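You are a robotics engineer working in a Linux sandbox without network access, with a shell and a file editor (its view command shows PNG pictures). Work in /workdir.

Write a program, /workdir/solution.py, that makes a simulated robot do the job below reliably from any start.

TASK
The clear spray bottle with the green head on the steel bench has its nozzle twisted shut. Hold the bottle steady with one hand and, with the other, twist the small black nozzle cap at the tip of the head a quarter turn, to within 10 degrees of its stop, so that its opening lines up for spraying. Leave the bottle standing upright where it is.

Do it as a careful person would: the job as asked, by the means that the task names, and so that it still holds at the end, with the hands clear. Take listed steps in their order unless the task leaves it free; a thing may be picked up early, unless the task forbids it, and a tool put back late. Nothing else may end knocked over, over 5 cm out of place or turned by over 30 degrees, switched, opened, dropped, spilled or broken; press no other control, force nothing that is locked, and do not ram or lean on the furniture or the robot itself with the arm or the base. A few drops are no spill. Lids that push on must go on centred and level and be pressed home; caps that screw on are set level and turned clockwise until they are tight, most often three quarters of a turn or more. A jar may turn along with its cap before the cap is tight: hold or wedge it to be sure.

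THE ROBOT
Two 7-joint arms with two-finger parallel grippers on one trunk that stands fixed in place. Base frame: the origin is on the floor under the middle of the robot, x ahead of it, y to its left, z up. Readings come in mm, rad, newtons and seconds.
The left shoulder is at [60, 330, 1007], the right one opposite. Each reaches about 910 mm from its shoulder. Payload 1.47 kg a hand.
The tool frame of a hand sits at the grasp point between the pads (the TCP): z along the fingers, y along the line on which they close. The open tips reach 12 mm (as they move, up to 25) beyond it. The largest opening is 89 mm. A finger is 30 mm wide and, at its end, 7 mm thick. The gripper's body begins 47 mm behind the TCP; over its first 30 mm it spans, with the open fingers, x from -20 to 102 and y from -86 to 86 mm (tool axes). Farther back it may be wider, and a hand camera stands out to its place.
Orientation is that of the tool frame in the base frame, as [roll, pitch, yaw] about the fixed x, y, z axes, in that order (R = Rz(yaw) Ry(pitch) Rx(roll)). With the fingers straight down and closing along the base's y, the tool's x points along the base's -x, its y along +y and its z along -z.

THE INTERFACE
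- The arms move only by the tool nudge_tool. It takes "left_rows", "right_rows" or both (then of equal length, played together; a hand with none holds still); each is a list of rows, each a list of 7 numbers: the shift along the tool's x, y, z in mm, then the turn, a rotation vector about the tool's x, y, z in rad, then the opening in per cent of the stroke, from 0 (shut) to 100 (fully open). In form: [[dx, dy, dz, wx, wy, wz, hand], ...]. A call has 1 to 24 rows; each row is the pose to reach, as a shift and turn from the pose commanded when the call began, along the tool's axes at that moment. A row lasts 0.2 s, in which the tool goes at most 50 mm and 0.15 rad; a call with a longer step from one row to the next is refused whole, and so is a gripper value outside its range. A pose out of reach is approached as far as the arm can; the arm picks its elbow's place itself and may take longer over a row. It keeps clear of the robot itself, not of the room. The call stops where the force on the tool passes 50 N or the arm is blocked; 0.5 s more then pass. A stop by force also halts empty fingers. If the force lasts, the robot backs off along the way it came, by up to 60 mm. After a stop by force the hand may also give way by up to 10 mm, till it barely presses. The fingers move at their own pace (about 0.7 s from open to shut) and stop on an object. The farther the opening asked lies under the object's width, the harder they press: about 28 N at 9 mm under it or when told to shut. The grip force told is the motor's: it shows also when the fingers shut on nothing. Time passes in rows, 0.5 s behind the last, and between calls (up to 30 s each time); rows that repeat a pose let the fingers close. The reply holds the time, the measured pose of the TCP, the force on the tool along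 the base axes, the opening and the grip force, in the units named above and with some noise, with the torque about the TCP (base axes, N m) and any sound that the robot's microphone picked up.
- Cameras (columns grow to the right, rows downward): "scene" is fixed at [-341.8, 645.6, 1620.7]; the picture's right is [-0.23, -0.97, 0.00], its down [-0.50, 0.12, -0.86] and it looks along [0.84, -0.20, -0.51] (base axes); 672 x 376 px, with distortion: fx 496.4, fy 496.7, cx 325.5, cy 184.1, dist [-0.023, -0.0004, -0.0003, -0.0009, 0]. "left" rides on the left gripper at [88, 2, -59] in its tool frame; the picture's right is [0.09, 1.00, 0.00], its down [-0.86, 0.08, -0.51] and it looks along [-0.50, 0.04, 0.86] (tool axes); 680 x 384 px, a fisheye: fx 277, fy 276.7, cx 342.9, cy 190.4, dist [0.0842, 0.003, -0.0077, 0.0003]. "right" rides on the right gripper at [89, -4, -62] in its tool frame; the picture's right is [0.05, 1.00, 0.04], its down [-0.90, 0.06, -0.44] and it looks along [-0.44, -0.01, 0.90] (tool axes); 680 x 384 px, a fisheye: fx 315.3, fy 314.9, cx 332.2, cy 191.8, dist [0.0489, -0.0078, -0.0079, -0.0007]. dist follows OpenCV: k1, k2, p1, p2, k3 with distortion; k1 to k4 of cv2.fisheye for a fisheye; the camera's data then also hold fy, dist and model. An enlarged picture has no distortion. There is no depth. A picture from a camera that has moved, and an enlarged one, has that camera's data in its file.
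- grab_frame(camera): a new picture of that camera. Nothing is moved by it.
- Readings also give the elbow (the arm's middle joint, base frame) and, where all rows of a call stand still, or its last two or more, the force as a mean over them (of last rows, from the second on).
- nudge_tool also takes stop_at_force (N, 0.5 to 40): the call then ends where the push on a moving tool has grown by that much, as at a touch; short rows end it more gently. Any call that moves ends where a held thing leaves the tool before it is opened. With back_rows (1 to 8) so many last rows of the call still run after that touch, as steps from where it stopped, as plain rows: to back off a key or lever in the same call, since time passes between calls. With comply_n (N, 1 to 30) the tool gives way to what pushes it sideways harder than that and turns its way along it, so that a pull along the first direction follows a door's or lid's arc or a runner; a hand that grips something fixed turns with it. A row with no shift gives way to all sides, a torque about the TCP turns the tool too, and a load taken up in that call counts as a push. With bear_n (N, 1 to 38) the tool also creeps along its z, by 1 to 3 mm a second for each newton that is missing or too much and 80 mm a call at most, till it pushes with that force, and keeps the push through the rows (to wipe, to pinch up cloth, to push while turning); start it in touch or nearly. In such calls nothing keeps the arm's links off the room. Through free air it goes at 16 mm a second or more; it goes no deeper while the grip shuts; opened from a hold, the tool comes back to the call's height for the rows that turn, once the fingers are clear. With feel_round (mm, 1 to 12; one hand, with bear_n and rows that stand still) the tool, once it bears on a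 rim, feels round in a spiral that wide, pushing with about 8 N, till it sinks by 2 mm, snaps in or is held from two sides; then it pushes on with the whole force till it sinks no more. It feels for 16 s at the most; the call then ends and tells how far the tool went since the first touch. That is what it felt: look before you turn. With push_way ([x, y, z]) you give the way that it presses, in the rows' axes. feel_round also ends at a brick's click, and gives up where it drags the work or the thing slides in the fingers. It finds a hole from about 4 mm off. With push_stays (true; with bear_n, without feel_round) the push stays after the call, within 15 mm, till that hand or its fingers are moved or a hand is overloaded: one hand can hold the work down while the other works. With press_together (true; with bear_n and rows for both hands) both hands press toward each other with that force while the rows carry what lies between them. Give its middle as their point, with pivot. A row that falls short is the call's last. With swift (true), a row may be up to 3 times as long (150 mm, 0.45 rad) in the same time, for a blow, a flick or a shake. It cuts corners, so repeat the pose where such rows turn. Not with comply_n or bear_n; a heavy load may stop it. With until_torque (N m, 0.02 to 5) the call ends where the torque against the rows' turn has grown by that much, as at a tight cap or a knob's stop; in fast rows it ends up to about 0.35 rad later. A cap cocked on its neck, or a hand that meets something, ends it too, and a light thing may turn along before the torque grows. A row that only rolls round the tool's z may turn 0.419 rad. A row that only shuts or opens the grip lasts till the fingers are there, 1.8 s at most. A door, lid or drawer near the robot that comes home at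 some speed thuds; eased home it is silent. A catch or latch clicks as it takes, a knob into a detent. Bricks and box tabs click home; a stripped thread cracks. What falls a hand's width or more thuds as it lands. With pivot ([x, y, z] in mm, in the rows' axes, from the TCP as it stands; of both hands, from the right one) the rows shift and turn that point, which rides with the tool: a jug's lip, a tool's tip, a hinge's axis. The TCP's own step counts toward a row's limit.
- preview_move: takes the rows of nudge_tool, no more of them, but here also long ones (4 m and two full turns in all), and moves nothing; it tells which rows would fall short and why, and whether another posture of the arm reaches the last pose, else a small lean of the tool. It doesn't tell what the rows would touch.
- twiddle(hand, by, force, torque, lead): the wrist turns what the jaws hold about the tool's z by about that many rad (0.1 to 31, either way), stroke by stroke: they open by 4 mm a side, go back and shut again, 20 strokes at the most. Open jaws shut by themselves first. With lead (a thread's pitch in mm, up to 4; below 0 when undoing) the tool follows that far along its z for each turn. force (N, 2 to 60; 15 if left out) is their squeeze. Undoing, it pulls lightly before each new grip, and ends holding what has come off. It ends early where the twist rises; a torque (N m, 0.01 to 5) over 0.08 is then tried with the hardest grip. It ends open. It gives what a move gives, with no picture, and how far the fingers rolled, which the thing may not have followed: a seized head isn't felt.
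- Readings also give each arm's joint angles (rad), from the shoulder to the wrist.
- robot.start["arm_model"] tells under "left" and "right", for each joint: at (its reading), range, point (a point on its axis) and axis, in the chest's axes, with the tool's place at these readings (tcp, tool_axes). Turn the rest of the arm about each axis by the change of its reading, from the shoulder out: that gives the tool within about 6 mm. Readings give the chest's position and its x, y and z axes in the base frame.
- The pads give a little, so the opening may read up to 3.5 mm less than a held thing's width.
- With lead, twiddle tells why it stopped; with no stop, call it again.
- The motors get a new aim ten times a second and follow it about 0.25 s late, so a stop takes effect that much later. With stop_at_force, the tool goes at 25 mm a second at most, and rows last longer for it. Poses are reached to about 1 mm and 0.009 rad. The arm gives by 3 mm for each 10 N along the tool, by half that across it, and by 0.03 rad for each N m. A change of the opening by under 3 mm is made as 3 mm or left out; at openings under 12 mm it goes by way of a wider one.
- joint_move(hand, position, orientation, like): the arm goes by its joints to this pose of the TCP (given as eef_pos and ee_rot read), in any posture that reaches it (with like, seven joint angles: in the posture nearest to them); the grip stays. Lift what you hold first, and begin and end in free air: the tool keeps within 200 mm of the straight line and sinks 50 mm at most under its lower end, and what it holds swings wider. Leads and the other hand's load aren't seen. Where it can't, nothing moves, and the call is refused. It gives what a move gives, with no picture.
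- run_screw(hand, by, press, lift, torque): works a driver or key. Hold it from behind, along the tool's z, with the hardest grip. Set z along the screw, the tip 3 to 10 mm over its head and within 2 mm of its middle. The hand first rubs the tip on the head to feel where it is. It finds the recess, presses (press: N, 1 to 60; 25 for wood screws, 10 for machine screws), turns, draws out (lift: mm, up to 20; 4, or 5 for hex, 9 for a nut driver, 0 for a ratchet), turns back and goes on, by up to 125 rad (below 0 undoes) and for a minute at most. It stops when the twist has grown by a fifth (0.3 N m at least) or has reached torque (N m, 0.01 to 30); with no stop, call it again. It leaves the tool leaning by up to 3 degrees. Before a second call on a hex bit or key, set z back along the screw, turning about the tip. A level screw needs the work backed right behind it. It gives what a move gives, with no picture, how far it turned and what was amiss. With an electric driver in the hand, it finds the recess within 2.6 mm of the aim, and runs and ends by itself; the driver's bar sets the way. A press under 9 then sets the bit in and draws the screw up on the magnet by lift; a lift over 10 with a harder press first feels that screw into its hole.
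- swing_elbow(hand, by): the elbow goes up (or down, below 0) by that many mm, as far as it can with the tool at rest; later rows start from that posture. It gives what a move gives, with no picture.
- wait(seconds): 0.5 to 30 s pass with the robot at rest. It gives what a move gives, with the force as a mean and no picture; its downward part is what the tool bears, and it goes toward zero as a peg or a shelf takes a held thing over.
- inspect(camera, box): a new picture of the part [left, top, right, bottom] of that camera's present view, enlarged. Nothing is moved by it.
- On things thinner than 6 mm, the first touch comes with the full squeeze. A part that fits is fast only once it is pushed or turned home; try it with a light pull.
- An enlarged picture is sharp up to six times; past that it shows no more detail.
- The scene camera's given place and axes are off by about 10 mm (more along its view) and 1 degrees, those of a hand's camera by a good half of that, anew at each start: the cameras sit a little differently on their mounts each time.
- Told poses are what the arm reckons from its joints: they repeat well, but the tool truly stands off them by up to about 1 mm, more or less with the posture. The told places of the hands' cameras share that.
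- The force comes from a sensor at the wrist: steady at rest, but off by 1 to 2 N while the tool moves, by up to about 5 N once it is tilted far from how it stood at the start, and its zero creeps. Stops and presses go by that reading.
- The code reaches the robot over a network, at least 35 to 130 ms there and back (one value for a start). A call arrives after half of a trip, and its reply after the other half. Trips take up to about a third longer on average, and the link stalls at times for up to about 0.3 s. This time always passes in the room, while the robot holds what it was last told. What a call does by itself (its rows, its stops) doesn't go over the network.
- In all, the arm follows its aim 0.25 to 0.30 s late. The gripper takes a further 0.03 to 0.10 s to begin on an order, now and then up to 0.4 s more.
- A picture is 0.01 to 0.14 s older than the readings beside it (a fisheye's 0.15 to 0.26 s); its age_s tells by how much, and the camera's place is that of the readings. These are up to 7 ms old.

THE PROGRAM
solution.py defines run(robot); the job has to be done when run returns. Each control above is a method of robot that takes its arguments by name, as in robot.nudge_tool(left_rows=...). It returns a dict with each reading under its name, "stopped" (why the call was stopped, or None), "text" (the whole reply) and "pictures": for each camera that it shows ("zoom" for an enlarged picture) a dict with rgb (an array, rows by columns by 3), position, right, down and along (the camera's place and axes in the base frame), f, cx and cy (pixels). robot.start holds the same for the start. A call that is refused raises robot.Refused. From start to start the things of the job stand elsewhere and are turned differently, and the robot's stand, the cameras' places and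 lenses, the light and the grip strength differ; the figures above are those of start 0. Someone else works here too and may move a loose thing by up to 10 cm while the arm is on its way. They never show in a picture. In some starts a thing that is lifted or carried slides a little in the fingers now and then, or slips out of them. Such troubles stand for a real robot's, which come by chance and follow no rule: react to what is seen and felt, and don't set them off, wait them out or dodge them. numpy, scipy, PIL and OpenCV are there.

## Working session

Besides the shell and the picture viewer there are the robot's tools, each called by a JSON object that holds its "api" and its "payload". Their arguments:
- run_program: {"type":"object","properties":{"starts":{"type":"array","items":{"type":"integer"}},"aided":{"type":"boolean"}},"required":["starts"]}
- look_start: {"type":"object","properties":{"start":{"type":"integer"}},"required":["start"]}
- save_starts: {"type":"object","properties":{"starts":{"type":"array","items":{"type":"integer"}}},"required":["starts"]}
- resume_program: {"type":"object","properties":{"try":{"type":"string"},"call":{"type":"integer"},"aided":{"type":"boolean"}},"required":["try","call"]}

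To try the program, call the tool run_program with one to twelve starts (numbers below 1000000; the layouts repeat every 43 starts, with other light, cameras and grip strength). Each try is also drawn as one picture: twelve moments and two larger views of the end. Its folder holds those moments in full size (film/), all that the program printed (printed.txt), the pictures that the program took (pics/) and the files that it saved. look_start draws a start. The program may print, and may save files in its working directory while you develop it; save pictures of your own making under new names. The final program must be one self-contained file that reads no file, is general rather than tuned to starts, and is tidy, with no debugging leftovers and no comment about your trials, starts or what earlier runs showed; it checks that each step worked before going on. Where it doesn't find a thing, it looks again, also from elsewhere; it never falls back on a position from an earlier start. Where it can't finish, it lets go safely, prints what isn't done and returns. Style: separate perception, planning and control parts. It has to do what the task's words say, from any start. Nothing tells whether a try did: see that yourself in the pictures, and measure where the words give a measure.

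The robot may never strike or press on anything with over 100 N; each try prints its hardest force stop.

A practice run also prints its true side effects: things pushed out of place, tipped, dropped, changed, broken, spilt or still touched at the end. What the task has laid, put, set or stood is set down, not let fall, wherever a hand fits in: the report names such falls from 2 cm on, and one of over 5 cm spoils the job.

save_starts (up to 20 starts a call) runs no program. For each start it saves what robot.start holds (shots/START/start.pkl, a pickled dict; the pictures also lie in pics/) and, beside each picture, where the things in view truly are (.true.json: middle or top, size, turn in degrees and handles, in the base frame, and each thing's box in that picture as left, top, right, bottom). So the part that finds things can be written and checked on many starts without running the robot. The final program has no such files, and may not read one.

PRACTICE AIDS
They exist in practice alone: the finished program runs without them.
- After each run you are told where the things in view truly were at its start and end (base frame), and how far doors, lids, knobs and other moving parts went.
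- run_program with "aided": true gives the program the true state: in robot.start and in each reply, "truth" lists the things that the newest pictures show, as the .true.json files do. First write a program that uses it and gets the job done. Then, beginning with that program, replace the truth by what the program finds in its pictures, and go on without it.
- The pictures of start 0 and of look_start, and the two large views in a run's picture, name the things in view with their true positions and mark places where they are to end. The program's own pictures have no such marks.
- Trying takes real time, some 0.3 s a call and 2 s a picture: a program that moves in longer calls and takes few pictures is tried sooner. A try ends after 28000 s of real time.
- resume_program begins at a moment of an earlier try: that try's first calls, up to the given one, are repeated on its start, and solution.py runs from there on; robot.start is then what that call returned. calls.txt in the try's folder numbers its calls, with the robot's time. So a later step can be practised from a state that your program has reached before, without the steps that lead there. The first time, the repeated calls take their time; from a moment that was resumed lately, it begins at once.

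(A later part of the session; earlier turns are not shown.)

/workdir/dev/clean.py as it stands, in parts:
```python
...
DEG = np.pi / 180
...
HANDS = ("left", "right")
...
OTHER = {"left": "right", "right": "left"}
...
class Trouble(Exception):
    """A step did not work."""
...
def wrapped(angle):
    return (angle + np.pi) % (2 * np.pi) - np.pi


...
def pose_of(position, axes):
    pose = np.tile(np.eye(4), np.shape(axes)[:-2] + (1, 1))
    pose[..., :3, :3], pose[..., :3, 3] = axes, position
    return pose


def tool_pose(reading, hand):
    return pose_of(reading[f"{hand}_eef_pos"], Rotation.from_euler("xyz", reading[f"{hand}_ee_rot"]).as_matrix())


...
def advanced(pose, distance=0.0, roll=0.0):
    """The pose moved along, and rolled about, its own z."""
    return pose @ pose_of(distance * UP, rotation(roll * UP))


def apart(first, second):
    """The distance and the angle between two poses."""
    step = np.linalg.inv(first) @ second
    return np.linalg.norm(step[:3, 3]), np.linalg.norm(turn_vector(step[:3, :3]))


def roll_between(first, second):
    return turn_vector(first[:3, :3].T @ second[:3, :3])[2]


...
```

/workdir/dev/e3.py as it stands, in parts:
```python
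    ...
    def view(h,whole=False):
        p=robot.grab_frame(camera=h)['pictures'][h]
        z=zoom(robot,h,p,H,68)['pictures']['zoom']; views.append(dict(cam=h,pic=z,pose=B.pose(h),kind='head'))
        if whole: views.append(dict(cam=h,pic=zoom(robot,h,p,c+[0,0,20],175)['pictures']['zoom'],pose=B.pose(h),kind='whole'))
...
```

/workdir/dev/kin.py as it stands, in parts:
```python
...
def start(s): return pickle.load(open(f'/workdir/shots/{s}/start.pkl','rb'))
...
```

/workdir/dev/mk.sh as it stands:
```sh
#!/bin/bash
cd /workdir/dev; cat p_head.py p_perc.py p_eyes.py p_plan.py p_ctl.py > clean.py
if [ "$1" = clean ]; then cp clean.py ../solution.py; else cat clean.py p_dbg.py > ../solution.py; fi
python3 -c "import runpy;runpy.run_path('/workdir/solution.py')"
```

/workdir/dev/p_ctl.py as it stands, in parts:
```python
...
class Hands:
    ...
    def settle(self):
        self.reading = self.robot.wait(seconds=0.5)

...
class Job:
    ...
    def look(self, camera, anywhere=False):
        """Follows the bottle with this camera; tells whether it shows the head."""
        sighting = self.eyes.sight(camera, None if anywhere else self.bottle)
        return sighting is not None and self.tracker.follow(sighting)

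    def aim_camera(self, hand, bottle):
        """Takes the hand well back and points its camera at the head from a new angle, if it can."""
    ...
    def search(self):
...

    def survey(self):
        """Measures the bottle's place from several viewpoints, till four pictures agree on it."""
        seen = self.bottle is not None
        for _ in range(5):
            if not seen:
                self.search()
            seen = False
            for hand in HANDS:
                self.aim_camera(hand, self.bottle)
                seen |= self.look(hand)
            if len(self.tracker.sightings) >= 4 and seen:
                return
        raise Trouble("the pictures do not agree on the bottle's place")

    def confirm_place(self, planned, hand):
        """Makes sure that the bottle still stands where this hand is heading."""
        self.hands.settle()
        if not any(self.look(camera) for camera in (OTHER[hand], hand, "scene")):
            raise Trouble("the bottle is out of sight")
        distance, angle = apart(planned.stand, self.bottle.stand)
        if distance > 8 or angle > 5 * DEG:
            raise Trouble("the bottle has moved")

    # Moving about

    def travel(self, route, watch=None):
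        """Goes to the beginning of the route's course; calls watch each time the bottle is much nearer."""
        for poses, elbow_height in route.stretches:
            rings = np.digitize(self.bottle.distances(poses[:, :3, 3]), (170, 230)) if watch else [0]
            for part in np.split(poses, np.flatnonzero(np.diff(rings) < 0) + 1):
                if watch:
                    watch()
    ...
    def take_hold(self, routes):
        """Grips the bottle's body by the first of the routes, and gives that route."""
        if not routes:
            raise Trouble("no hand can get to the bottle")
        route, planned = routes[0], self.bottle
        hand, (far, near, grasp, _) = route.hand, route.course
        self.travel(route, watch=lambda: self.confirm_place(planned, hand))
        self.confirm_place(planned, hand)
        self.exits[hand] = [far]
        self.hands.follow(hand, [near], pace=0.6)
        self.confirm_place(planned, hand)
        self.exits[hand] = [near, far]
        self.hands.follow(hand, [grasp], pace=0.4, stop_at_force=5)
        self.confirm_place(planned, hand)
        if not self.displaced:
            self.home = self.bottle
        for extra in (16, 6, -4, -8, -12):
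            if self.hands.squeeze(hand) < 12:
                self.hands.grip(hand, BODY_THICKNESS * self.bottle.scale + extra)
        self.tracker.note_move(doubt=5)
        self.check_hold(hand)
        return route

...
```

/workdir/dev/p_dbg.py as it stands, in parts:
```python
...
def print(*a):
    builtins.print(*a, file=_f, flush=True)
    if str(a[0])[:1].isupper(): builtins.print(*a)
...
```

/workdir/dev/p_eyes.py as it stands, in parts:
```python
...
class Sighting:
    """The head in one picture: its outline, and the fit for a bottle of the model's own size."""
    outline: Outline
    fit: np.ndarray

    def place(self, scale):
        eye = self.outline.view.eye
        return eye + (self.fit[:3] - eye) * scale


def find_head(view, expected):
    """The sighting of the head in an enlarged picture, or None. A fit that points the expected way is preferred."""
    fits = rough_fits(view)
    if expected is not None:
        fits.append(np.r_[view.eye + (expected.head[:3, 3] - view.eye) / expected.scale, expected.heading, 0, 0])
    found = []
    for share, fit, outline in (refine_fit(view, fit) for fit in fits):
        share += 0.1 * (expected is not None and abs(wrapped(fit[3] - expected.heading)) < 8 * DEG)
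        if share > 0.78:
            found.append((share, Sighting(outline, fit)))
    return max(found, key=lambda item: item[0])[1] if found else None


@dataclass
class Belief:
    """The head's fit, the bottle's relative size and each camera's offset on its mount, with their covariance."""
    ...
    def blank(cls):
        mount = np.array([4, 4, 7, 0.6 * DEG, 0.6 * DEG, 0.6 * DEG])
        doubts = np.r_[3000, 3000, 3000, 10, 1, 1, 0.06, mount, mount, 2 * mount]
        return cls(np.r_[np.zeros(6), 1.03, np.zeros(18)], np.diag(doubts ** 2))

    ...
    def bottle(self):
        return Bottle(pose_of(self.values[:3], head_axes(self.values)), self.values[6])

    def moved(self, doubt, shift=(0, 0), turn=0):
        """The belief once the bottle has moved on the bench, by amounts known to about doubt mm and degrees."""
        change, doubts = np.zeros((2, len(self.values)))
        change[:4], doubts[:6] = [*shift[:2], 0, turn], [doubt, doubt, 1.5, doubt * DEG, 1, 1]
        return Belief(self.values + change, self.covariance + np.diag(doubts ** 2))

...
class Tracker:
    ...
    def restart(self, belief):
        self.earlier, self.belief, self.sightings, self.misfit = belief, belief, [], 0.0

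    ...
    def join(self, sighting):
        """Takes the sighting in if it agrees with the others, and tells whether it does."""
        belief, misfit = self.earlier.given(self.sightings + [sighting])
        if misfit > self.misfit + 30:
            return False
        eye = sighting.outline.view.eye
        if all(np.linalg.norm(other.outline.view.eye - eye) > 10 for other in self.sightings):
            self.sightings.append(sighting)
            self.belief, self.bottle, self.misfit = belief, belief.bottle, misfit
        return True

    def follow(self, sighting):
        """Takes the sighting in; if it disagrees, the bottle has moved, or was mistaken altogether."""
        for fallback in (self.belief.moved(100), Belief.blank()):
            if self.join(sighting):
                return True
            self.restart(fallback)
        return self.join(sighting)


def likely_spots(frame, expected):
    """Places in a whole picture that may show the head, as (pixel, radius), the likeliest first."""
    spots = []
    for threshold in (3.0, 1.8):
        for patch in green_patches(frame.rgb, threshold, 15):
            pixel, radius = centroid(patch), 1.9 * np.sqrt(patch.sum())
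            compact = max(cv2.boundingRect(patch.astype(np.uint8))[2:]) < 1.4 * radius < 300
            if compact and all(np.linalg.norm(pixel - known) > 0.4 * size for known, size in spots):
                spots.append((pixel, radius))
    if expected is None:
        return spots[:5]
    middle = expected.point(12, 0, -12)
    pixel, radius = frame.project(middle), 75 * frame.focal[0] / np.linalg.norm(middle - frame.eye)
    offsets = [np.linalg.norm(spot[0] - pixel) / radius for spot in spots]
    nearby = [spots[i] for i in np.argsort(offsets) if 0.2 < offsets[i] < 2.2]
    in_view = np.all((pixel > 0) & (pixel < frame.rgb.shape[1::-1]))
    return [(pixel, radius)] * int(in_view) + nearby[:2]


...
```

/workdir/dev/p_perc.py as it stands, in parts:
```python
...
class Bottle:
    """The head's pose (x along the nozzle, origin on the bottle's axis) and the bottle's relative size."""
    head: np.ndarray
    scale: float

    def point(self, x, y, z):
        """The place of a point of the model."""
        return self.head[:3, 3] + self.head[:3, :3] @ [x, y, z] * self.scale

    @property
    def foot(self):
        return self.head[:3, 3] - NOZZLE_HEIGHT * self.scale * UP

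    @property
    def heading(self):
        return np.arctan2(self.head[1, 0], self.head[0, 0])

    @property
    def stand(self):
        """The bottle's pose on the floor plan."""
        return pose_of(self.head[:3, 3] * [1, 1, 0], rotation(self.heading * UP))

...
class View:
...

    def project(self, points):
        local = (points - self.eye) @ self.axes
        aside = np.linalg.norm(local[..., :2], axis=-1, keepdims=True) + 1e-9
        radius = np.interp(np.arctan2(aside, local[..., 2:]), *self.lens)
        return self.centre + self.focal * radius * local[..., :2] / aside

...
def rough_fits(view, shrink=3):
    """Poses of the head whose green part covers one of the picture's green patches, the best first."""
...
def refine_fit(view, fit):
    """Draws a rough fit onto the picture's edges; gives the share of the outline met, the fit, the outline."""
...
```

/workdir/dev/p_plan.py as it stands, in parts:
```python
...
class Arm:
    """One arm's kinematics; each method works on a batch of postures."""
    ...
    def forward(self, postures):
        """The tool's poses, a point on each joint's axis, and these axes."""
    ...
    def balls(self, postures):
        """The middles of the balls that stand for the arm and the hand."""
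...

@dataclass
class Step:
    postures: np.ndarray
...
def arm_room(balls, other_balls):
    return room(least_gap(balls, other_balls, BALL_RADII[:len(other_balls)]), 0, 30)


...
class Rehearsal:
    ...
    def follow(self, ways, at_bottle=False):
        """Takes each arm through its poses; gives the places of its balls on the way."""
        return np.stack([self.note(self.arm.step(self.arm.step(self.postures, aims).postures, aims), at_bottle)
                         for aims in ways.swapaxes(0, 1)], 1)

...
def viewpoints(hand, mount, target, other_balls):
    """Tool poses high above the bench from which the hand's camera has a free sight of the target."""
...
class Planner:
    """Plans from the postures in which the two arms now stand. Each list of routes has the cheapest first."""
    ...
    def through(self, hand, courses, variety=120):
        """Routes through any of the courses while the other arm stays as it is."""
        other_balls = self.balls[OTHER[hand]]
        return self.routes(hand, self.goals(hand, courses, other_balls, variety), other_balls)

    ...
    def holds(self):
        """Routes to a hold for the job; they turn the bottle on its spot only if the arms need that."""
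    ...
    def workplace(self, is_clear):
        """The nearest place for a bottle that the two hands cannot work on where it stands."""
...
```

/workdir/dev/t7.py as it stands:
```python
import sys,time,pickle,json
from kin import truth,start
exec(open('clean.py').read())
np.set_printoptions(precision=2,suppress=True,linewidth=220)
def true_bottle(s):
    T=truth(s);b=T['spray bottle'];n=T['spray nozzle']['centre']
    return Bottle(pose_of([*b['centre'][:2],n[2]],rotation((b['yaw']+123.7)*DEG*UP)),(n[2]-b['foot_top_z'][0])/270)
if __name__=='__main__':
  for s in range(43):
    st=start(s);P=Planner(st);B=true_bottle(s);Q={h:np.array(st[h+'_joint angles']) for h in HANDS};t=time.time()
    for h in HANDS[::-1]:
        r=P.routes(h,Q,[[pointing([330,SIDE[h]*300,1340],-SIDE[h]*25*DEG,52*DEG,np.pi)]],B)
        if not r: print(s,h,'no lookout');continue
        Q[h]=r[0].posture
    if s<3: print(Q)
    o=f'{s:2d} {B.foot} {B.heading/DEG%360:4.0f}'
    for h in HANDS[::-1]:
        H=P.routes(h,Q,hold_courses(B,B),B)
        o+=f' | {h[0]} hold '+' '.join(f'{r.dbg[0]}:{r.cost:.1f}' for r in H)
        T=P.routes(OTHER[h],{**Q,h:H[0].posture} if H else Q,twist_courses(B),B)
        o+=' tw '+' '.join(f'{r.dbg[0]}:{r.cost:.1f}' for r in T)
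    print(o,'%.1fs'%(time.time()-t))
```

```bash
cd /workdir/dev; python3 - <<'E'
s=open('p_plan.py').read()
s=s.replace("BALL_RADII[:len(other_balls)]), 0, 30)","BALL_RADII[:len(other_balls)]), 8, 40)")
open('p_plan.py','w').write(s)

s=open('p_eyes.py').read()
s=s.replace('''    """The head in one picture: its outline, and the fit for a bottle of the model's own size."""
    outline: Outline
    fit: np.ndarray
''','''    """The head in one picture: the share of the outline met, the fit for a bottle of the model's size, the outline."""
    share: float
    fit: np.ndarray
    outline: Outline
''')
a=s.index('def find_head(');b=s.index('@dataclass\nclass Belief')
s=s[:a]+'''def find_head(view, expected):
    """The sighting of the head in an enlarged picture, or None. A fit that points the expected way is preferred."""
    def merit(sighting):
        return sighting.share + 0.1 * (expected is not None and abs(wrapped(sighting.fit[3] - expected.heading)) < 0.15)

    fits = rough_fits(view)
    if expected is not None:
        fits.append(np.r_[view.eye + (expected.head[:3, 3] - view.eye) / expected.scale, expected.heading, 0, 0])
    sightings = (Sighting(*refine_fit(view, fit)) for fit in fits)
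    return max((sighting for sighting in sightings if merit(sighting) > 0.78), key=merit, default=None)


'''+s[b:]
s=s.replace('''    def moved(self, doubt''','''    @property
    def doubt(self):
        return np.sqrt(np.trace(self.covariance[:3, :3]))

    def moved(self, doubt''')
s=s.replace('''        eye = sighting.outline.view.eye
        if all(np.linalg.norm(other.outline.view.eye - eye) > 10 for other in self.sightings):
''','''        if not any(sighting.outline.view.repeats(other.outline.view) for other in self.sightings):
''')
a=s.index('    def follow(self, sighting)');b=s.index('def likely_spots')
s=s[:a]+'''    def follow(self, sighting):
        """As join; but if a clear sighting disagrees, the bottle has moved, or was mistaken altogether."""
        if sighting.share < 0.87:
            return self.bottle is not None and self.join(sighting)
        for belief in (self.belief.moved(100), Belief.blank()):
            if self.join(sighting):
                return True
            self.restart(belief)
        return self.join(sighting)


'''+s[b:]
open('p_eyes.py','w').write(s)
s=open('p_perc.py').read()
s=s.replace('''    def project(self, points):''','''    def repeats(self, other):
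        return np.linalg.norm(self.eye - other.eye) < 10 and np.abs(self.axes - other.axes).max() < 0.1

    def project(self, points):''')
open('p_perc.py','w').write(s)

s=open('p_ctl.py').read()
a=s.index('    def survey(');b=s.index('    # Moving about')
s=s[:a]+'''    def survey(self):
        """Measures the bottle's place from new viewpoints, till the pictures agree on it closely."""
        seen = self.bottle is not None
        for allowed_doubt in (4.5, 5.5, 7, 9, 12):
            if not seen:
                self.search()
            seen = False
            for hand in HANDS:
                self.aim_camera(hand, self.bottle)
                seen |= self.look(hand)
            if seen and len(self.tracker.sightings) >= 2 and self.tracker.belief.doubt < allowed_doubt:
                return
        raise Trouble("the pictures do not agree on the bottle's place")

    def keep_watch(self, planned, hand, tolerance=20, may_hide=False):
        """Makes sure that the bottle still stands where this hand is heading; gives the correction for the plan."""
        self.hands.settle()
        if not (any(self.look(camera) for camera in (OTHER[hand], hand, "scene")) or may_hide):
            raise Trouble("the bottle is out of sight")
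        distance, angle = apart(planned.stand, self.bottle.stand)
        if distance > tolerance or angle > 5 * DEG:
            raise Trouble("the bottle has moved")
        return self.bottle.stand @ np.linalg.inv(planned.stand)

'''+s[b:]
a=s.index('        self.travel(route, watch=');b=s.index('        if not self.displaced:')
s=s[:a]+'''        self.travel(route, watch=lambda: self.keep_watch(planned, hand))
        self.exits[hand] = [far]
        near = self.keep_watch(planned, hand) @ near
        self.hands.follow(hand, [near], pace=0.6)
        self.exits[hand] = [near, far]
        grasp = self.keep_watch(planned, hand) @ grasp
        self.hands.follow(hand, [advanced(grasp, -70), grasp], pace=0.4, stop_at_force=5)
        self.keep_watch(self.bottle, hand, tolerance=8, may_hide=True)
'''+s[b:]
open('p_ctl.py','w').write(s)
E
./mk.sh; grep "locate" ../runs/017_start*/dbg.txt | grep "n[1-4] " | cut -c1-40,68-170 | head -24
cat > t11.py <<'E'
exec(open('t7.py').read().split("\nif __name__")[0])
def to_views(st,B):
    A={h:Arm(st,h) for h in HANDS};Q={h:np.array(st[h+'_joint angles']) for h in HANDS};cs=[]
    for b in (Bottle(pose_of([650,0,1130],np.eye(3)),1.),B):
      for h in HANDS:
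        p=st['pictures'][h];M=np.linalg.inv(tool_pose(st,h))@pose_of(p['position'],np.c_[p['right'],p['down'],p['along']])
        P=Planner(A,Q,b);ob=P.balls[OTHER[h]];now=A[h].forward(Q[h][None])[0][0]
        V=[[p] for p in viewpoints(h,M,b.point(0,0,0),ob) if abs(roll_between(now@M,p@M))>45*DEG]
        r=P.through(h,V,6)
        if r: Q[h]=r[0].posture
        cs.append(r[0].cost if r else 99)
    return A,Q,cs
def desc(r): return f"{r.hand} c{r.cost:.1f} dip{np.arcsin(-r.course[0][2,2])/DEG:.0f} turn{apart(*r.course[2:])[1]/DEG:.0f}"
if __name__=='__main__':
  for s in (range(int(sys.argv[1]),43,2) if len(sys.argv)==2 else map(int,sys.argv[1:])):
    st=start(s);B=true_bottle(s);t=time.time();A,Q,cs=to_views(st,B)
    t=time.time();P=Planner(A,Q,B);o=[desc(r) for r in P.holds()[:2]]
    if not o:
        try: W=P.workplace(lambda x:True);o=['WORK',(W.head-B.head)[:2,3].round(),round(wrapped(W.heading-B.heading)/DEG)]
        except Trouble: o='FAIL'
    print(f'{s:2d} {B.foot} {B.heading/DEG%360:4.0f} v{np.round(cs,1)}',o,'%.1fs'%(time.time()-t),flush=True)
E
export OMP_NUM_THREADS=1; python3 t11.py 0 > a.txt & python3 t11.py 1 > b.txt; wait; sort -n a.txt b.txt
```

```text
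../runs/017_start49/dbg.txt:   locate n1hd -179.7 lean 0.1 s 1.030 misfit 0.8 sd 49.3 ERR [-0.44  8.65 -3.77] true hd -179 tilt 0 now 0.0
../runs/017_start49/dbg.txt:   locate n2hd -178.6 lean 0.5 s 0.999 misfit 3.1 sd 13.8 ERR [ 4.35 -0.67  6.62] true hd -179 tilt 0 now 0.0
../runs/017_start49/dbg.txt:   locate n3hd -178.7 lean 0.3 s 1.006 misfit 4.8 sd 9.8 ERR [ 1.44 -2.19 -0.55] true hd -179 tilt 0 now 0.0
../runs/017_start49/dbg.txt:   locate n4hd -179.0 lean 0.4 s 1.007 misfit 8.2 sd 2.6 ERR [-1.11 -1.13 -0.66] true hd -179 tilt 0 now 0.0
../runs/017_start49/dbg.txt:   locate n1hd -179.5 lean 0.0 s 1.008 misfit 0.4 sd 3.8 ERR [-0.57 -1.26 -0.18] true hd -179 tilt 0 now 0.0
../runs/017_start49/dbg.txt:   locate n2hd -179.6 lean 0.0 s 1.009 misfit 1.2 sd 3.7 ERR [-1.68 -1.28 -0.1 ] true hd -179 tilt 0 now 0.0
../runs/017_start49/dbg.txt:   locate n2hd -179.6 lean 0.1 s 1.001 misfit 2.1 sd 3.1 ERR [-0.07 -0.98  0.23] true hd -179 tilt 0 now 0.0
../runs/017_start49/dbg.txt:   locate n1hd -179.5 lean 0.2 s 1.008 misfit 0.8 sd 4.7 ERR [-0.17  1.8  -0.16] true hd -179 tilt 0 now 0.0
../runs/017_start49/dbg.txt:   locate n2hd -179.0 lean 0.3 s 1.004 misfit 3.1 sd 1.9 ERR [0.4  1.42 0.38] true hd -179 tilt 0 now 0.0
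../runs/017_start51/dbg.txt:   locate n1hd 115.8 lean 0.2 s 1.030 misfit 1.1 sd 23.5 ERR [14.48  0.95  5.61] true hd 116 tilt 0 now 0.0
../runs/017_start51/dbg.txt:   locate n2hd 116.5 lean 0.4 s 1.118 misfit 6.8 sd 8.8 ERR [ 1.46 -4.88 -2.  ] true hd 116 tilt 0 now 0.0
../runs/017_start51/dbg.txt:   locate n3hd 116.1 lean 0.2 s 1.108 misfit 8.3 sd 5.7 ERR [-0.41 -0.29  0.34] true hd 116 tilt 0 now 0.0
../runs/017_start51/dbg.txt:   locate n3hd 116.3 lean 0.2 s 1.118 misfit 8.2 sd 5.7 ERR [ 0.14 -4.27 -0.68] true hd 116 tilt 0 now 0.0
../runs/017_start51/dbg.txt:   locate n4hd 116.3 lean 0.2 s 1.113 misfit 9.7 sd 4.2 ERR [-0.08 -0.84  0.77] true hd 116 tilt 0 now 0.0
../runs/017_start51/dbg.txt:   locate n4hd 116.2 lean 0.1 s 1.121 misfit 11.0 sd 5.0 ERR [ 0.1  -1.46  0.92] true hd 116 tilt 0 now 0.0
../runs/017_start51/dbg.txt:   locate n1hd 116.2 lean 0.2 s 1.120 misfit 0.7 sd 5.9 ERR [-0.56 -1.98  1.11] true hd 116 tilt 0 now 0.0
../runs/017_start51/dbg.txt:   locate n2hd 116.1 lean 0.1 s 1.112 misfit 2.4 sd 2.7 ERR [-0.94 -0.34  0.41] true hd 116 tilt 0 now 0.0
../runs/017_start51/dbg.txt:   locate n3hd 116.1 lean 0.2 s 1.110 misfit 4.1 sd 1.9 ERR [-1.2  -0.13  0.1 ] true hd 116 tilt 0 now 0.0
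../runs/017_start51/dbg.txt:   locate n4hd 116.1 lean 0.1 s 1.110 misfit 7.4 sd 1.6 ERR [-1.32  0.26  0.12] true hd 116 tilt 0 now 0.0
../runs/017_start51/dbg.txt:   locate n1hd 115.9 lean 0.1 s 1.110 misfit 0.4 sd 4.9 ERR [-2.01 -0.04  0.3 ] true hd 116 tilt 0 now 89.8
../runs/017_start51/dbg.txt:   locate n2hd 116.1 lean 0.3 s 1.111 misfit 1.9 sd 1.2 ERR [0.31 0.39 1.18] true hd 116 tilt 0 now 89.8
 0 [525. 857. 819.]  230 v[0.1 0.1 0.1 0.1] ['WORK', array([-101., -377.]), 0] 5.5s
 1 [748. 137. 813.]  138 v[0.1 0.  0.1 0.1] ['right c0.7 dip28 turn0'] 4.7s
 2 [564. 130. 890.]  145 v[0.1 0.1 0.1 0.1] ['right c0.7 dip20 turn0'] 1.8s
 3 [793.  24. 807.]  176 v[0.  0.1 0.1 0. ] ['right c0.9 dip4 turn0'] 3.1s
 4 [ 469. -321.  813.]   42 v[0.1 0.1 0.  0. ] ['right c2.0 dip28 turn25', 'left c5.3 dip10 turn25'] 3.6s
 5 [792. -59. 796.]  110 v[0.1 0.1 0.  0.1] ['right c0.7 dip28 turn0'] 2.3s
 6 [824. -81. 818.]  181 v[0.1 0.  0.  0.1] ['right c0.9 dip4 turn0'] 3.2s
 7 [781. 124. 801.]   81 v[0.1 0.1 0.1 0.1] ['WORK', array([0., 0.]), 40] 3.7s
 8 [559. -30. 908.]  116 v[0.1 0.1 0.1 0. ] ['right c0.4 dip20 turn0'] 6.1s
 9 [681.  43. 817.]  163 v[0.  0.1 0.1 0.1] ['right c0.9 dip28 turn0', 'left c1.9 dip20 turn0'] 4.7s
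10 [588. -73. 903.]  190 v[0.1 0.1 0.1 0.1] ['right c0.7 dip4 turn0', 'left c0.8 dip20 turn0'] 5.3s
11 [547. -91. 804.]   99 v[0.1 0.1 0.  0.1] ['right c0.6 dip28 turn0'] 2.6s
12 [ 705. -199.  794.]  108 v[0.1 0.  0.  0.1] ['right c0.8 dip28 turn0'] 2.4s
13 [ 654. -106.  803.]  151 v[0.1 0.1 0.1 0. ] ['right c1.1 dip28 turn0', 'left c1.2 dip4 turn0'] 4.0s
14 [823.  41. 812.]  179 v[0.  0.  0.1 0.1] ['right c0.9 dip28 turn0'] 2.6s
15 [755.  68. 911.]  219 v[0.1 0.1 0.1 0.1] ['left c0.5 dip20 turn0'] 2.2s
16 [582.  18. 797.]  224 v[0.  0.  0.1 0. ] ['right c1.0 dip4 turn0', 'left c1.0 dip28 turn0'] 4.4s
17 [ 388. -176.  883.]  134 v[0.1 0.1 0.1 0. ] ['left c0.7 dip20 turn0', 'right c3.4 dip28 turn0'] 3.3s
18 [764.  51. 908.]  100 v[0.1 0.1 0.1 0.1] ['right c0.5 dip20 turn0'] 2.3s
19 [ 703. -166.  809.]   72 v[0.1 0.1 0.  0.1] ['right c2.0 dip28 turn12'] 1.5s
20 [680.  14. 914.]  182 v[0.1 0.1 0.  0.1] ['right c0.6 dip4 turn0'] 4.2s
21 [786. -15. 803.]  134 v[0.  0.1 0.1 0.1] ['right c0.7 dip28 turn0'] 2.6s
22 [812.  40. 876.]  202 v[0.1 0.1 0.1 0.1] ['right c0.9 dip4 turn0'] 2.4s
23 [769.  76. 828.]   64 v[0.1 0.1 0.1 0.1] ['WORK', array([0., 0.]), 40] 3.9s
24 [ 663. -219.  795.]  144 v[0.1 0.  0.  0.1] ['right c1.0 dip28 turn0'] 2.1s
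25 [ 634. -121.  917.]  158 v[0.1 0.1 0.1 0.1] ['right c0.9 dip10 turn0'] 4.2s
26 [731.  69. 805.]  106 v[0.1 0.1 0.1 0.1] ['right c0.7 dip28 turn0'] 1.9s
27 [819. -35. 788.]   88 v[0.1 0.  0.1 0.1] ['right c2.6 dip20 turn12'] 1.8s
28 [694. -99. 879.]   71 v[0.1 0.1 0.  0.1] ['right c2.0 dip20 turn12'] 1.5s
29 [ 729. -137.  803.]  213 v[0.1 0.  0.  0. ] ['left c0.9 dip20 turn0'] 3.3s
30 [ 611. -127.  815.]  211 v[0.1 0.  0.1 0.1] ['left c0.9 dip28 turn0', 'right c1.0 dip4 turn0'] 4.8s
31 [749. -25. 812.]  199 v[0.1 0.  0.  0.1] ['right c1.0 dip4 turn0'] 2.5s
32 [697.  17. 906.]  107 v[0.1 0.1 0.1 0. ] ['right c0.4 dip20 turn0'] 3.2s
33 [727. -24. 913.]  161 v[0.1 0.1 0.1 0. ] ['right c0.8 dip20 turn0'] 3.4s
34 [699. -94. 786.]  126 v[0.1 0.  0.  0.1] ['right c1.2 dip28 turn0', 'left c1.6 dip4 turn0'] 5.2s
35 [741. 159. 804.]  204 v[0.1 0.1 0.1 0.1] ['right c1.2 dip28 turn0'] 3.5s
36 [ 589. -169.  800.]  166 v[0.1 0.1 0.  0.1] ['right c1.0 dip20 turn0'] 3.6s
37 [644.  81. 901.]  174 v[0.1 0.1 0.1 0. ] ['right c0.7 dip20 turn0', 'left c1.0 dip4 turn0'] 4.8s
38 [656.  -5. 901.]  112 v[0.1 0.1 0.1 0. ] ['right c0.4 dip20 turn0'] 3.7s
39 [ 591. -136.  872.]   66 v[0.1 0.1 0.  0.1] ['right c2.2 dip20 turn12'] 1.7s
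40 [ 617. -158.  899.]  160 v[0.1 0.1 0.  0.1] ['right c0.6 dip20 turn0'] 3.6s
41 [587. -13. 882.]  141 v[0.1 0.1 0.1 0. ] ['left c0.7 dip20 turn0', 'right c0.8 dip28 turn0'] 4.2s
42 [736. -74. 901.]  112 v[0.1 0.1 0.1 0.1] ['right c0.5 dip20 turn0'] 3.2s
```

{"api": "run_program", "payload": {"starts": [47,49,52,53,54,56,57,58,59,60,61,62], "aided": true}}

```text
start 47: the program ran to its end; ended at 167 s after 177 calls; force stops 0; side effects: none; picture: runs/018_start47/film.png
truly, at the start (base frame, mm): spray bottle middle [469.0, -321.0, 931.0], turned -82.0 degrees; spray nozzle middle [506.0, -289.0, 1080.0], turned to 0.0 degrees (shut 0.0, open 90.0); spray head middle [473.0, -318.0, 1060.0], turned -82.0 degrees; spray trigger middle [493.0, -300.0, 1052.0], turned to -0.0 degrees (shut 0.0, open 20.0)
truly, at the end (base frame, mm): spray bottle middle [468.0, -321.0, 931.0], turned -82.0 degrees; spray nozzle middle [505.0, -289.0, 1080.0], turned to 90.0 degrees (shut 0.0, open 90.0); spray head middle [472.0, -318.0, 1060.0], turned -82.0 degrees; spray trigger middle [492.0, -300.0, 1052.0], turned to -0.0 degrees (shut 0.0, open 20.0)
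truly, parts that move: spray nozzle turns from 0 (shut) to 90 (open) degrees: 0 at the start, 0 to 90 on the way, 90 at the end; spray trigger turns from 0 (shut) to 20 (open) degrees: -0 at the start, -0 to -0 on the way, -0 at the end; dryer start button slides from 0 (shut) to 4 (open) mm: -0 at the start, -0 to -0 on the way, -0 at the end
TWISTED 90.5 True

start 49: the program ran to its end; ended at 312 s after 358 calls; force stops 0; side effects: none; picture: runs/018_start49/film.png
truly, at the start (base frame, mm): spray bottle middle [824.0, -81.0, 938.0], turned 57.0 degrees; spray nozzle middle [774.0, -82.0, 1089.0], turned to 0.0 degrees (shut 0.0, open 90.0)
truly, at the end (base frame, mm): spray bottle middle [824.0, -81.0, 938.0], turned 57.0 degrees; spray nozzle middle [774.0, -82.0, 1089.0], turned to 0.0 degrees (shut 0.0, open 90.0)
truly, parts that move: spray nozzle turns from 0 (shut) to 90 (open) degrees: 0 at the start, 0 to 0 on the way, 0 at the end; spray trigger turns from 0 (shut) to 20 (open) degrees: -0 at the start, -0 to -0 on the way, -0 at the end; dryer start button slides from 0 (shut) to 4 (open) mm: -0 at the start, -0 to -0 on the way, -0 at the end
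Trying again: the right hand was held up (stopped in row 1 (right hand): the force on the tool changed by as much as was asked; the commanded pose now lies on the row's line, as far along as the tool got).
Trying again: the right hand was held up (stopped in row 1 (right hand): the force on the tool changed by as much as was asked; the commanded pose now lies on the row's line, as far along as the tool got).
Trying again: the right hand was held up (stopped in row 2 (right hand): the force on the tool changed by as much as was asked; the commanded pose now lies on the row's line, as far along as the tool got).
Trying again: the right hand was held up (stopped in row 1 (right hand): the force on the tool changed by as much as was asked; the commanded pose now lies on the row's line, as far along as the tool got).
Trying again: the right hand was held up (stopped in row 4 (right hand): the force on the tool changed by as much as was asked; the commanded pose now lies on the row's line, as far along as the tool got).
Not done: twisting the nozzle open (the right hand was held up (stopped in row 1 (right hand): the force on the tool changed by as much as was asked; the commanded pose now lies on the row's line, as far along as the tool got)).

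start 52: the program ran to its end; ended at 145 s after 137 calls; force stops 0; side effects: none; picture: runs/018_start52/film.png
truly, at the start (base frame, mm): spray bottle middle [681.0, 43.0, 936.0], turned 39.0 degrees; spray nozzle middle [634.0, 58.0, 1086.0], turned to 0.0 degrees (shut 0.0, open 90.0); spray trigger middle [650.0, 53.0, 1058.0], turned to -0.0 degrees (shut 0.0, open 20.0); spray head middle [677.0, 45.0, 1066.0], turned 39.0 degrees
truly, at the end (base frame, mm): spray bottle middle [681.0, 44.0, 936.0], turned 38.0 degrees; spray nozzle middle [634.0, 59.0, 1086.0], turned to 90.0 degrees (shut 0.0, open 90.0); spray trigger middle [650.0, 54.0, 1058.0], turned to -0.0 degrees (shut 0.0, open 20.0); spray head middle [676.0, 46.0, 1066.0], turned 38.0 degrees
truly, parts that move: spray nozzle turns from 0 (shut) to 90 (open) degrees: 0 at the start, 0 to 90 on the way, 90 at the end; spray trigger turns from 0 (shut) to 20 (open) degrees: -0 at the start, -0 to -0 on the way, -0 at the end; dryer start button slides from 0 (shut) to 4 (open) mm: -0 at the start, -0 to -0 on the way, -0 at the end; steel bench drawer slides from 0 (shut) to 585 (open) mm: 0 at the start, 0 to 0 on the way, 0 at the end
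TWISTED 90.9 True

start 53: the program ran to its end; ended at 140 s after 136 calls; force stops 0; side effects: none; picture: runs/018_start53/film.png
truly, at the start (base frame, mm): spray bottle middle [588.0, -73.0, 1035.0], turned 66.0 degrees; spray nozzle middle [534.0, -82.0, 1202.0], turned to 0.0 degrees (shut 0.0, open 90.0); spray trigger middle [552.0, -79.0, 1170.0], turned to -0.0 degrees (shut 0.0, open 20.0); spray head middle [582.0, -74.0, 1179.0], turned 66.0 degrees
truly, at the end (base frame, mm): spray bottle middle [586.0, -72.0, 1035.0], turned 67.0 degrees; spray nozzle middle [533.0, -82.0, 1202.0], turned to 90.0 degrees (shut 0.0, open 90.0); spray trigger middle [551.0, -79.0, 1170.0], turned to -0.0 degrees (shut 0.0, open 20.0); spray head middle [581.0, -73.0, 1179.0], turned 67.0 degrees
truly, parts that move: spray nozzle turns from 0 (shut) to 90 (open) degrees: 0 at the start, 0 to 90 on the way, 90 at the end; spray trigger turns from 0 (shut) to 20 (open) degrees: -0 at the start, -0 to -0 on the way, -0 at the end
TWISTED 89.6 True

start 54: the program ran to its end; ended at 130 s after 138 calls; force stops 0; side effects: none; picture: runs/018_start54/film.png
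truly, at the start (base frame, mm): spray bottle middle [547.0, -91.0, 920.0], turned -25.0 degrees; spray nozzle middle [539.0, -43.0, 1067.0], turned to 0.0 degrees (shut 0.0, open 90.0); spray head middle [546.0, -86.0, 1047.0], turned -25.0 degrees; spray trigger middle [542.0, -59.0, 1040.0], turned to -0.0 degrees (shut 0.0, open 20.0)
truly, at the end (base frame, mm): spray bottle middle [547.0, -91.0, 920.0], turned -25.0 degrees; spray nozzle middle [539.0, -43.0, 1067.0], turned to 90.0 degrees (shut 0.0, open 90.0); spray head middle [546.0, -86.0, 1047.0], turned -25.0 degrees; spray trigger middle [542.0, -59.0, 1040.0], turned to -0.0 degrees (shut 0.0, open 20.0)
truly, parts that move: spray nozzle turns from 0 (shut) to 90 (open) degrees: 0 at the start, 0 to 90 on the way, 90 at the end; spray trigger turns from 0 (shut) to 20 (open) degrees: -0 at the start, -0 to -0 on the way, -0 at the end
TWISTED 89.3 True

start 56: the program ran to its end; ended at 143 s after 143 calls; force stops 0; side effects: none; picture: runs/018_start56/film.png
truly, at the start (base frame, mm): spray bottle middle [654.0, -106.0, 918.0], turned 27.0 degrees; spray nozzle middle [612.0, -83.0, 1064.0], turned to 0.0 degrees (shut 0.0, open 90.0); spray trigger middle [626.0, -91.0, 1037.0], turned to -0.0 degrees (shut 0.0, open 20.0); spray head middle [650.0, -104.0, 1044.0], turned 27.0 degrees
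truly, at the end (base frame, mm): spray bottle middle [653.0, -106.0, 918.0], turned 27.0 degrees; spray nozzle middle [611.0, -83.0, 1064.0], turned to 90.0 degrees (shut 0.0, open 90.0); spray head middle [649.0, -104.0, 1044.0], turned 27.0 degrees; spray trigger middle [626.0, -91.0, 1037.0], turned to -0.0 degrees (shut 0.0, open 20.0); clean paper cup middle [789.0, -513.0, 1309.0], turned -59.0 degrees
truly, parts that move: spray nozzle turns from 0 (shut) to 90 (open) degrees: 0 at the start, 0 to 90 on the way, 90 at the end; spray trigger turns from 0 (shut) to 20 (open) degrees: -0 at the start, -0 to -0 on the way, -0 at the end; steel bench drawer slides from 0 (shut) to 567 (open) mm: 0 at the start, 0 to 0 on the way, 0 at the end
TWISTED 90.2 True

start 57: the program ran to its end; ended at 141 s after 138 calls; force stops 0; side effects: none; picture: runs/018_start57/film.png
truly, at the start (base frame, mm): spray bottle middle [823.0, 41.0, 931.0], turned 55.0 degrees; spray nozzle middle [773.0, 42.0, 1081.0], turned to 0.0 degrees (shut 0.0, open 90.0)
truly, at the end (base frame, mm): spray bottle middle [823.0, 41.0, 931.0], turned 55.0 degrees; spray nozzle middle [773.0, 42.0, 1081.0], turned to 90.0 degrees (shut 0.0, open 90.0)
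truly, parts that move: spray nozzle turns from 0 (shut) to 90 (open) degrees: 0 at the start, 0 to 90 on the way, 90 at the end; spray trigger turns from 0 (shut) to 20 (open) degrees: -0 at the start, -0 to -0 on the way, -0 at the end; steel bench drawer slides from 0 (shut) to 584 (open) mm: 0 at the start, 0 to 0 on the way, 0 at the end
TWISTED 90.6 True

start 58: the program ran to its end; ended at 165 s after 179 calls; force stops 0; side effects: none; picture: runs/018_start58/film.png
truly, at the start (base frame, mm): spray bottle middle [755.0, 68.0, 1042.0], turned 95.0 degrees; spray nozzle middle [713.0, 33.0, 1208.0], turned to 0.0 degrees (shut 0.0, open 90.0)
truly, at the end (base frame, mm): spray bottle middle [756.0, 67.0, 1042.0], turned 95.0 degrees; spray nozzle middle [714.0, 33.0, 1208.0], turned to 90.0 degrees (shut 0.0, open 90.0); spray trigger middle [728.0, 45.0, 1177.0], turned to -0.0 degrees (shut 0.0, open 20.0); spray head middle [752.0, 64.0, 1185.0], turned 95.0 degrees
truly, parts that move: spray nozzle turns from 0 (shut) to 90 (open) degrees: 0 at the start, 0 to 90 on the way, 90 at the end; spray trigger turns from 0 (shut) to 20 (open) degrees: -0 at the start, -0 to -0 on the way, -0 at the end; steel bench drawer slides from 0 (shut) to 645 (open) mm: 0 at the start, 0 to 0 on the way, 0 at the end
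TWISTED 90.3 True

start 59: the program ran to its end; ended at 138 s after 137 calls; force stops 0; side effects: none; picture: runs/018_start59/film.png
truly, at the start (base frame, mm): spray bottle middle [582.0, 18.0, 914.0], turned 100.0 degrees; spray nozzle middle [547.0, -15.0, 1062.0], turned to 0.0 degrees (shut 0.0, open 90.0); spray head middle [579.0, 15.0, 1041.0], turned 100.0 degrees; spray trigger middle [559.0, -4.0, 1034.0], turned to -0.0 degrees (shut 0.0, open 20.0)
truly, at the end (base frame, mm): spray bottle middle [582.0, 18.0, 914.0], turned 100.0 degrees; spray nozzle middle [547.0, -15.0, 1062.0], turned to 90.0 degrees (shut 0.0, open 90.0); spray trigger middle [559.0, -4.0, 1034.0], turned to -0.0 degrees (shut 0.0, open 20.0); spray head middle [578.0, 15.0, 1041.0], turned 100.0 degrees
truly, parts that move: spray nozzle turns from 0 (shut) to 90 (open) degrees: 0 at the start, 0 to 90 on the way, 90 at the end; spray trigger turns from 0 (shut) to 20 (open) degrees: -0 at the start, -0 to -0 on the way, -0 at the end; pump bottle of dish soap pump slides from 0 (shut) to 12 (open) mm: -0 at the start, -0 to -0 on the way, -0 at the end; steel bench drawer slides from 0 (shut) to 574 (open) mm: 0 at the start, 0 to 0 on the way, 0 at the end
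TWISTED 90.4 True

start 60: the program ran to its end; ended at 156 s after 179 calls; force stops 0; side effects: the hand isn't clear of spray; picture: runs/018_start60/film.png
truly, at the start (base frame, mm): spray bottle middle [388.0, -176.0, 1013.0], turned 10.0 degrees; spray nozzle middle [351.0, -138.0, 1176.0], turned to 0.0 degrees (shut 0.0, open 90.0); spray head middle [385.0, -172.0, 1154.0], turned 10.0 degrees; spray trigger middle [364.0, -151.0, 1146.0], turned to -0.0 degrees (shut 0.0, open 20.0)
truly, at the end (base frame, mm): spray bottle middle [389.0, -177.0, 1013.0], turned 10.0 degrees; spray nozzle middle [352.0, -138.0, 1176.0], turned to 0.0 degrees (shut 0.0, open 90.0); spray trigger middle [364.0, -151.0, 1146.0], turned to -0.0 degrees (shut 0.0, open 20.0); spray head middle [385.0, -173.0, 1154.0], turned 10.0 degrees; sponge middle [486.0, -406.0, 900.0]; dish brush middle [674.0, -252.0, 904.0], turned -131.0 degrees
truly, parts that move: spray nozzle turns from 0 (shut) to 90 (open) degrees: 0 at the start, 0 to 0 on the way, 0 at the end; spray trigger turns from 0 (shut) to 20 (open) degrees: -0 at the start, -0 to -0 on the way, -0 at the end; dryer start button slides from 0 (shut) to 4 (open) mm: -0 at the start, -0 to -0 on the way, -0 at the end
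PREVIEW left hand would fall short: row 3, 4, 5 (row 3: the arm would meet the robot's body; short by 36.0 mm and 0.052 rad; another posture of the arm reaches the last pose) [[0.367, -0.634, 0.422, 1.728, -0.302, 1.255, -2.009], [-0.147, -1.101, 0.003, 2.251, 0.63, 1.295, -0.187]]
Trying again: the left hand cannot go the planned way.
Trying again: the right hand cannot get to the cap.
Trying again: the right hand cannot get to the cap.
Not done: twisting the nozzle open (the right hand cannot get to the cap).
PREVIEW left hand would fall short: row 4 (row 4: the arm would meet the other arm; short by 5.0 mm and 0.0 rad; another posture of the arm reaches the last pose) [[0.44, 1.363, 1.74, 1.777, -2.505, 2.423, -1.344], [-0.302, -0.955, -0.363, 2.077, 0.74, 1.559, 0.068]]
Not done: taking the hand off the bottle (the left hand cannot go the planned way).

start 61: the program ran to its end; ended at 133 s after 132 calls; force stops 0; side effects: none; picture: runs/018_start61/film.png
truly, at the start (base frame, mm): spray bottle middle [764.0, 51.0, 1038.0], turned -24.0 degrees; spray nozzle middle [755.0, 105.0, 1202.0], turned to 0.0 degrees (shut 0.0, open 90.0)
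truly, at the end (base frame, mm): spray bottle middle [764.0, 50.0, 1038.0], turned -24.0 degrees; spray nozzle middle [755.0, 104.0, 1202.0], turned to 90.0 degrees (shut 0.0, open 90.0); spray trigger middle [758.0, 86.0, 1172.0], turned to -0.0 degrees (shut 0.0, open 20.0); spray head middle [763.0, 56.0, 1180.0], turned -24.0 degrees
truly, parts that move: spray nozzle turns from 0 (shut) to 90 (open) degrees: 0 at the start, 0 to 90 on the way, 90 at the end; spray trigger turns from 0 (shut) to 20 (open) degrees: -0 at the start, -0 to -0 on the way, -0 at the end; dryer start button slides from 0 (shut) to 4 (open) mm: -0 at the start, -0 to -0 on the way, -0 at the end; steel bench drawer slides from 0 (shut) to 640 (open) mm: 0 at the start, 0 to 0 on the way, 0 at the end
TWISTED 90.2 True

start 62: the program ran to its end; ended at 133 s after 148 calls; force stops 0; side effects: none; picture: runs/018_start62/film.png
truly, at the start (base frame, mm): spray bottle middle [703.0, -167.0, 928.0], turned -52.0 degrees; spray nozzle middle [718.0, -120.0, 1078.0], turned to 0.0 degrees (shut 0.0, open 90.0); spray head middle [704.0, -162.0, 1057.0], turned -52.0 degrees; spray trigger middle [713.0, -136.0, 1050.0], turned to -0.0 degrees (shut 0.0, open 20.0)
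truly, at the end (base frame, mm): spray bottle middle [702.0, -167.0, 928.0], turned -53.0 degrees; spray nozzle middle [717.0, -120.0, 1078.0], turned to 89.9 degrees (shut 0.0, open 90.0); spray head middle [703.0, -162.0, 1057.0], turned -53.0 degrees; spray trigger middle [712.0, -136.0, 1050.0], turned to -0.0 degrees (shut 0.0, open 20.0)
truly, parts that move: spray nozzle turns from 0 (shut) to 90 (open) degrees: 0 at the start, 0 to 89.9 on the way, 89.9 at the end; spray trigger turns from 0 (shut) to 20 (open) degrees: -0 at the start, -0 to -0 on the way, -0 at the end; dryer start button slides from 0 (shut) to 4 (open) mm: -0 at the start, -0 to -0 on the way, -0 at the end; steel bench drawer slides from 0 (shut) to 582 (open) mm: 0 at the start, 0 to 0 on the way, 0 at the end
TWISTED 90.6 True
```

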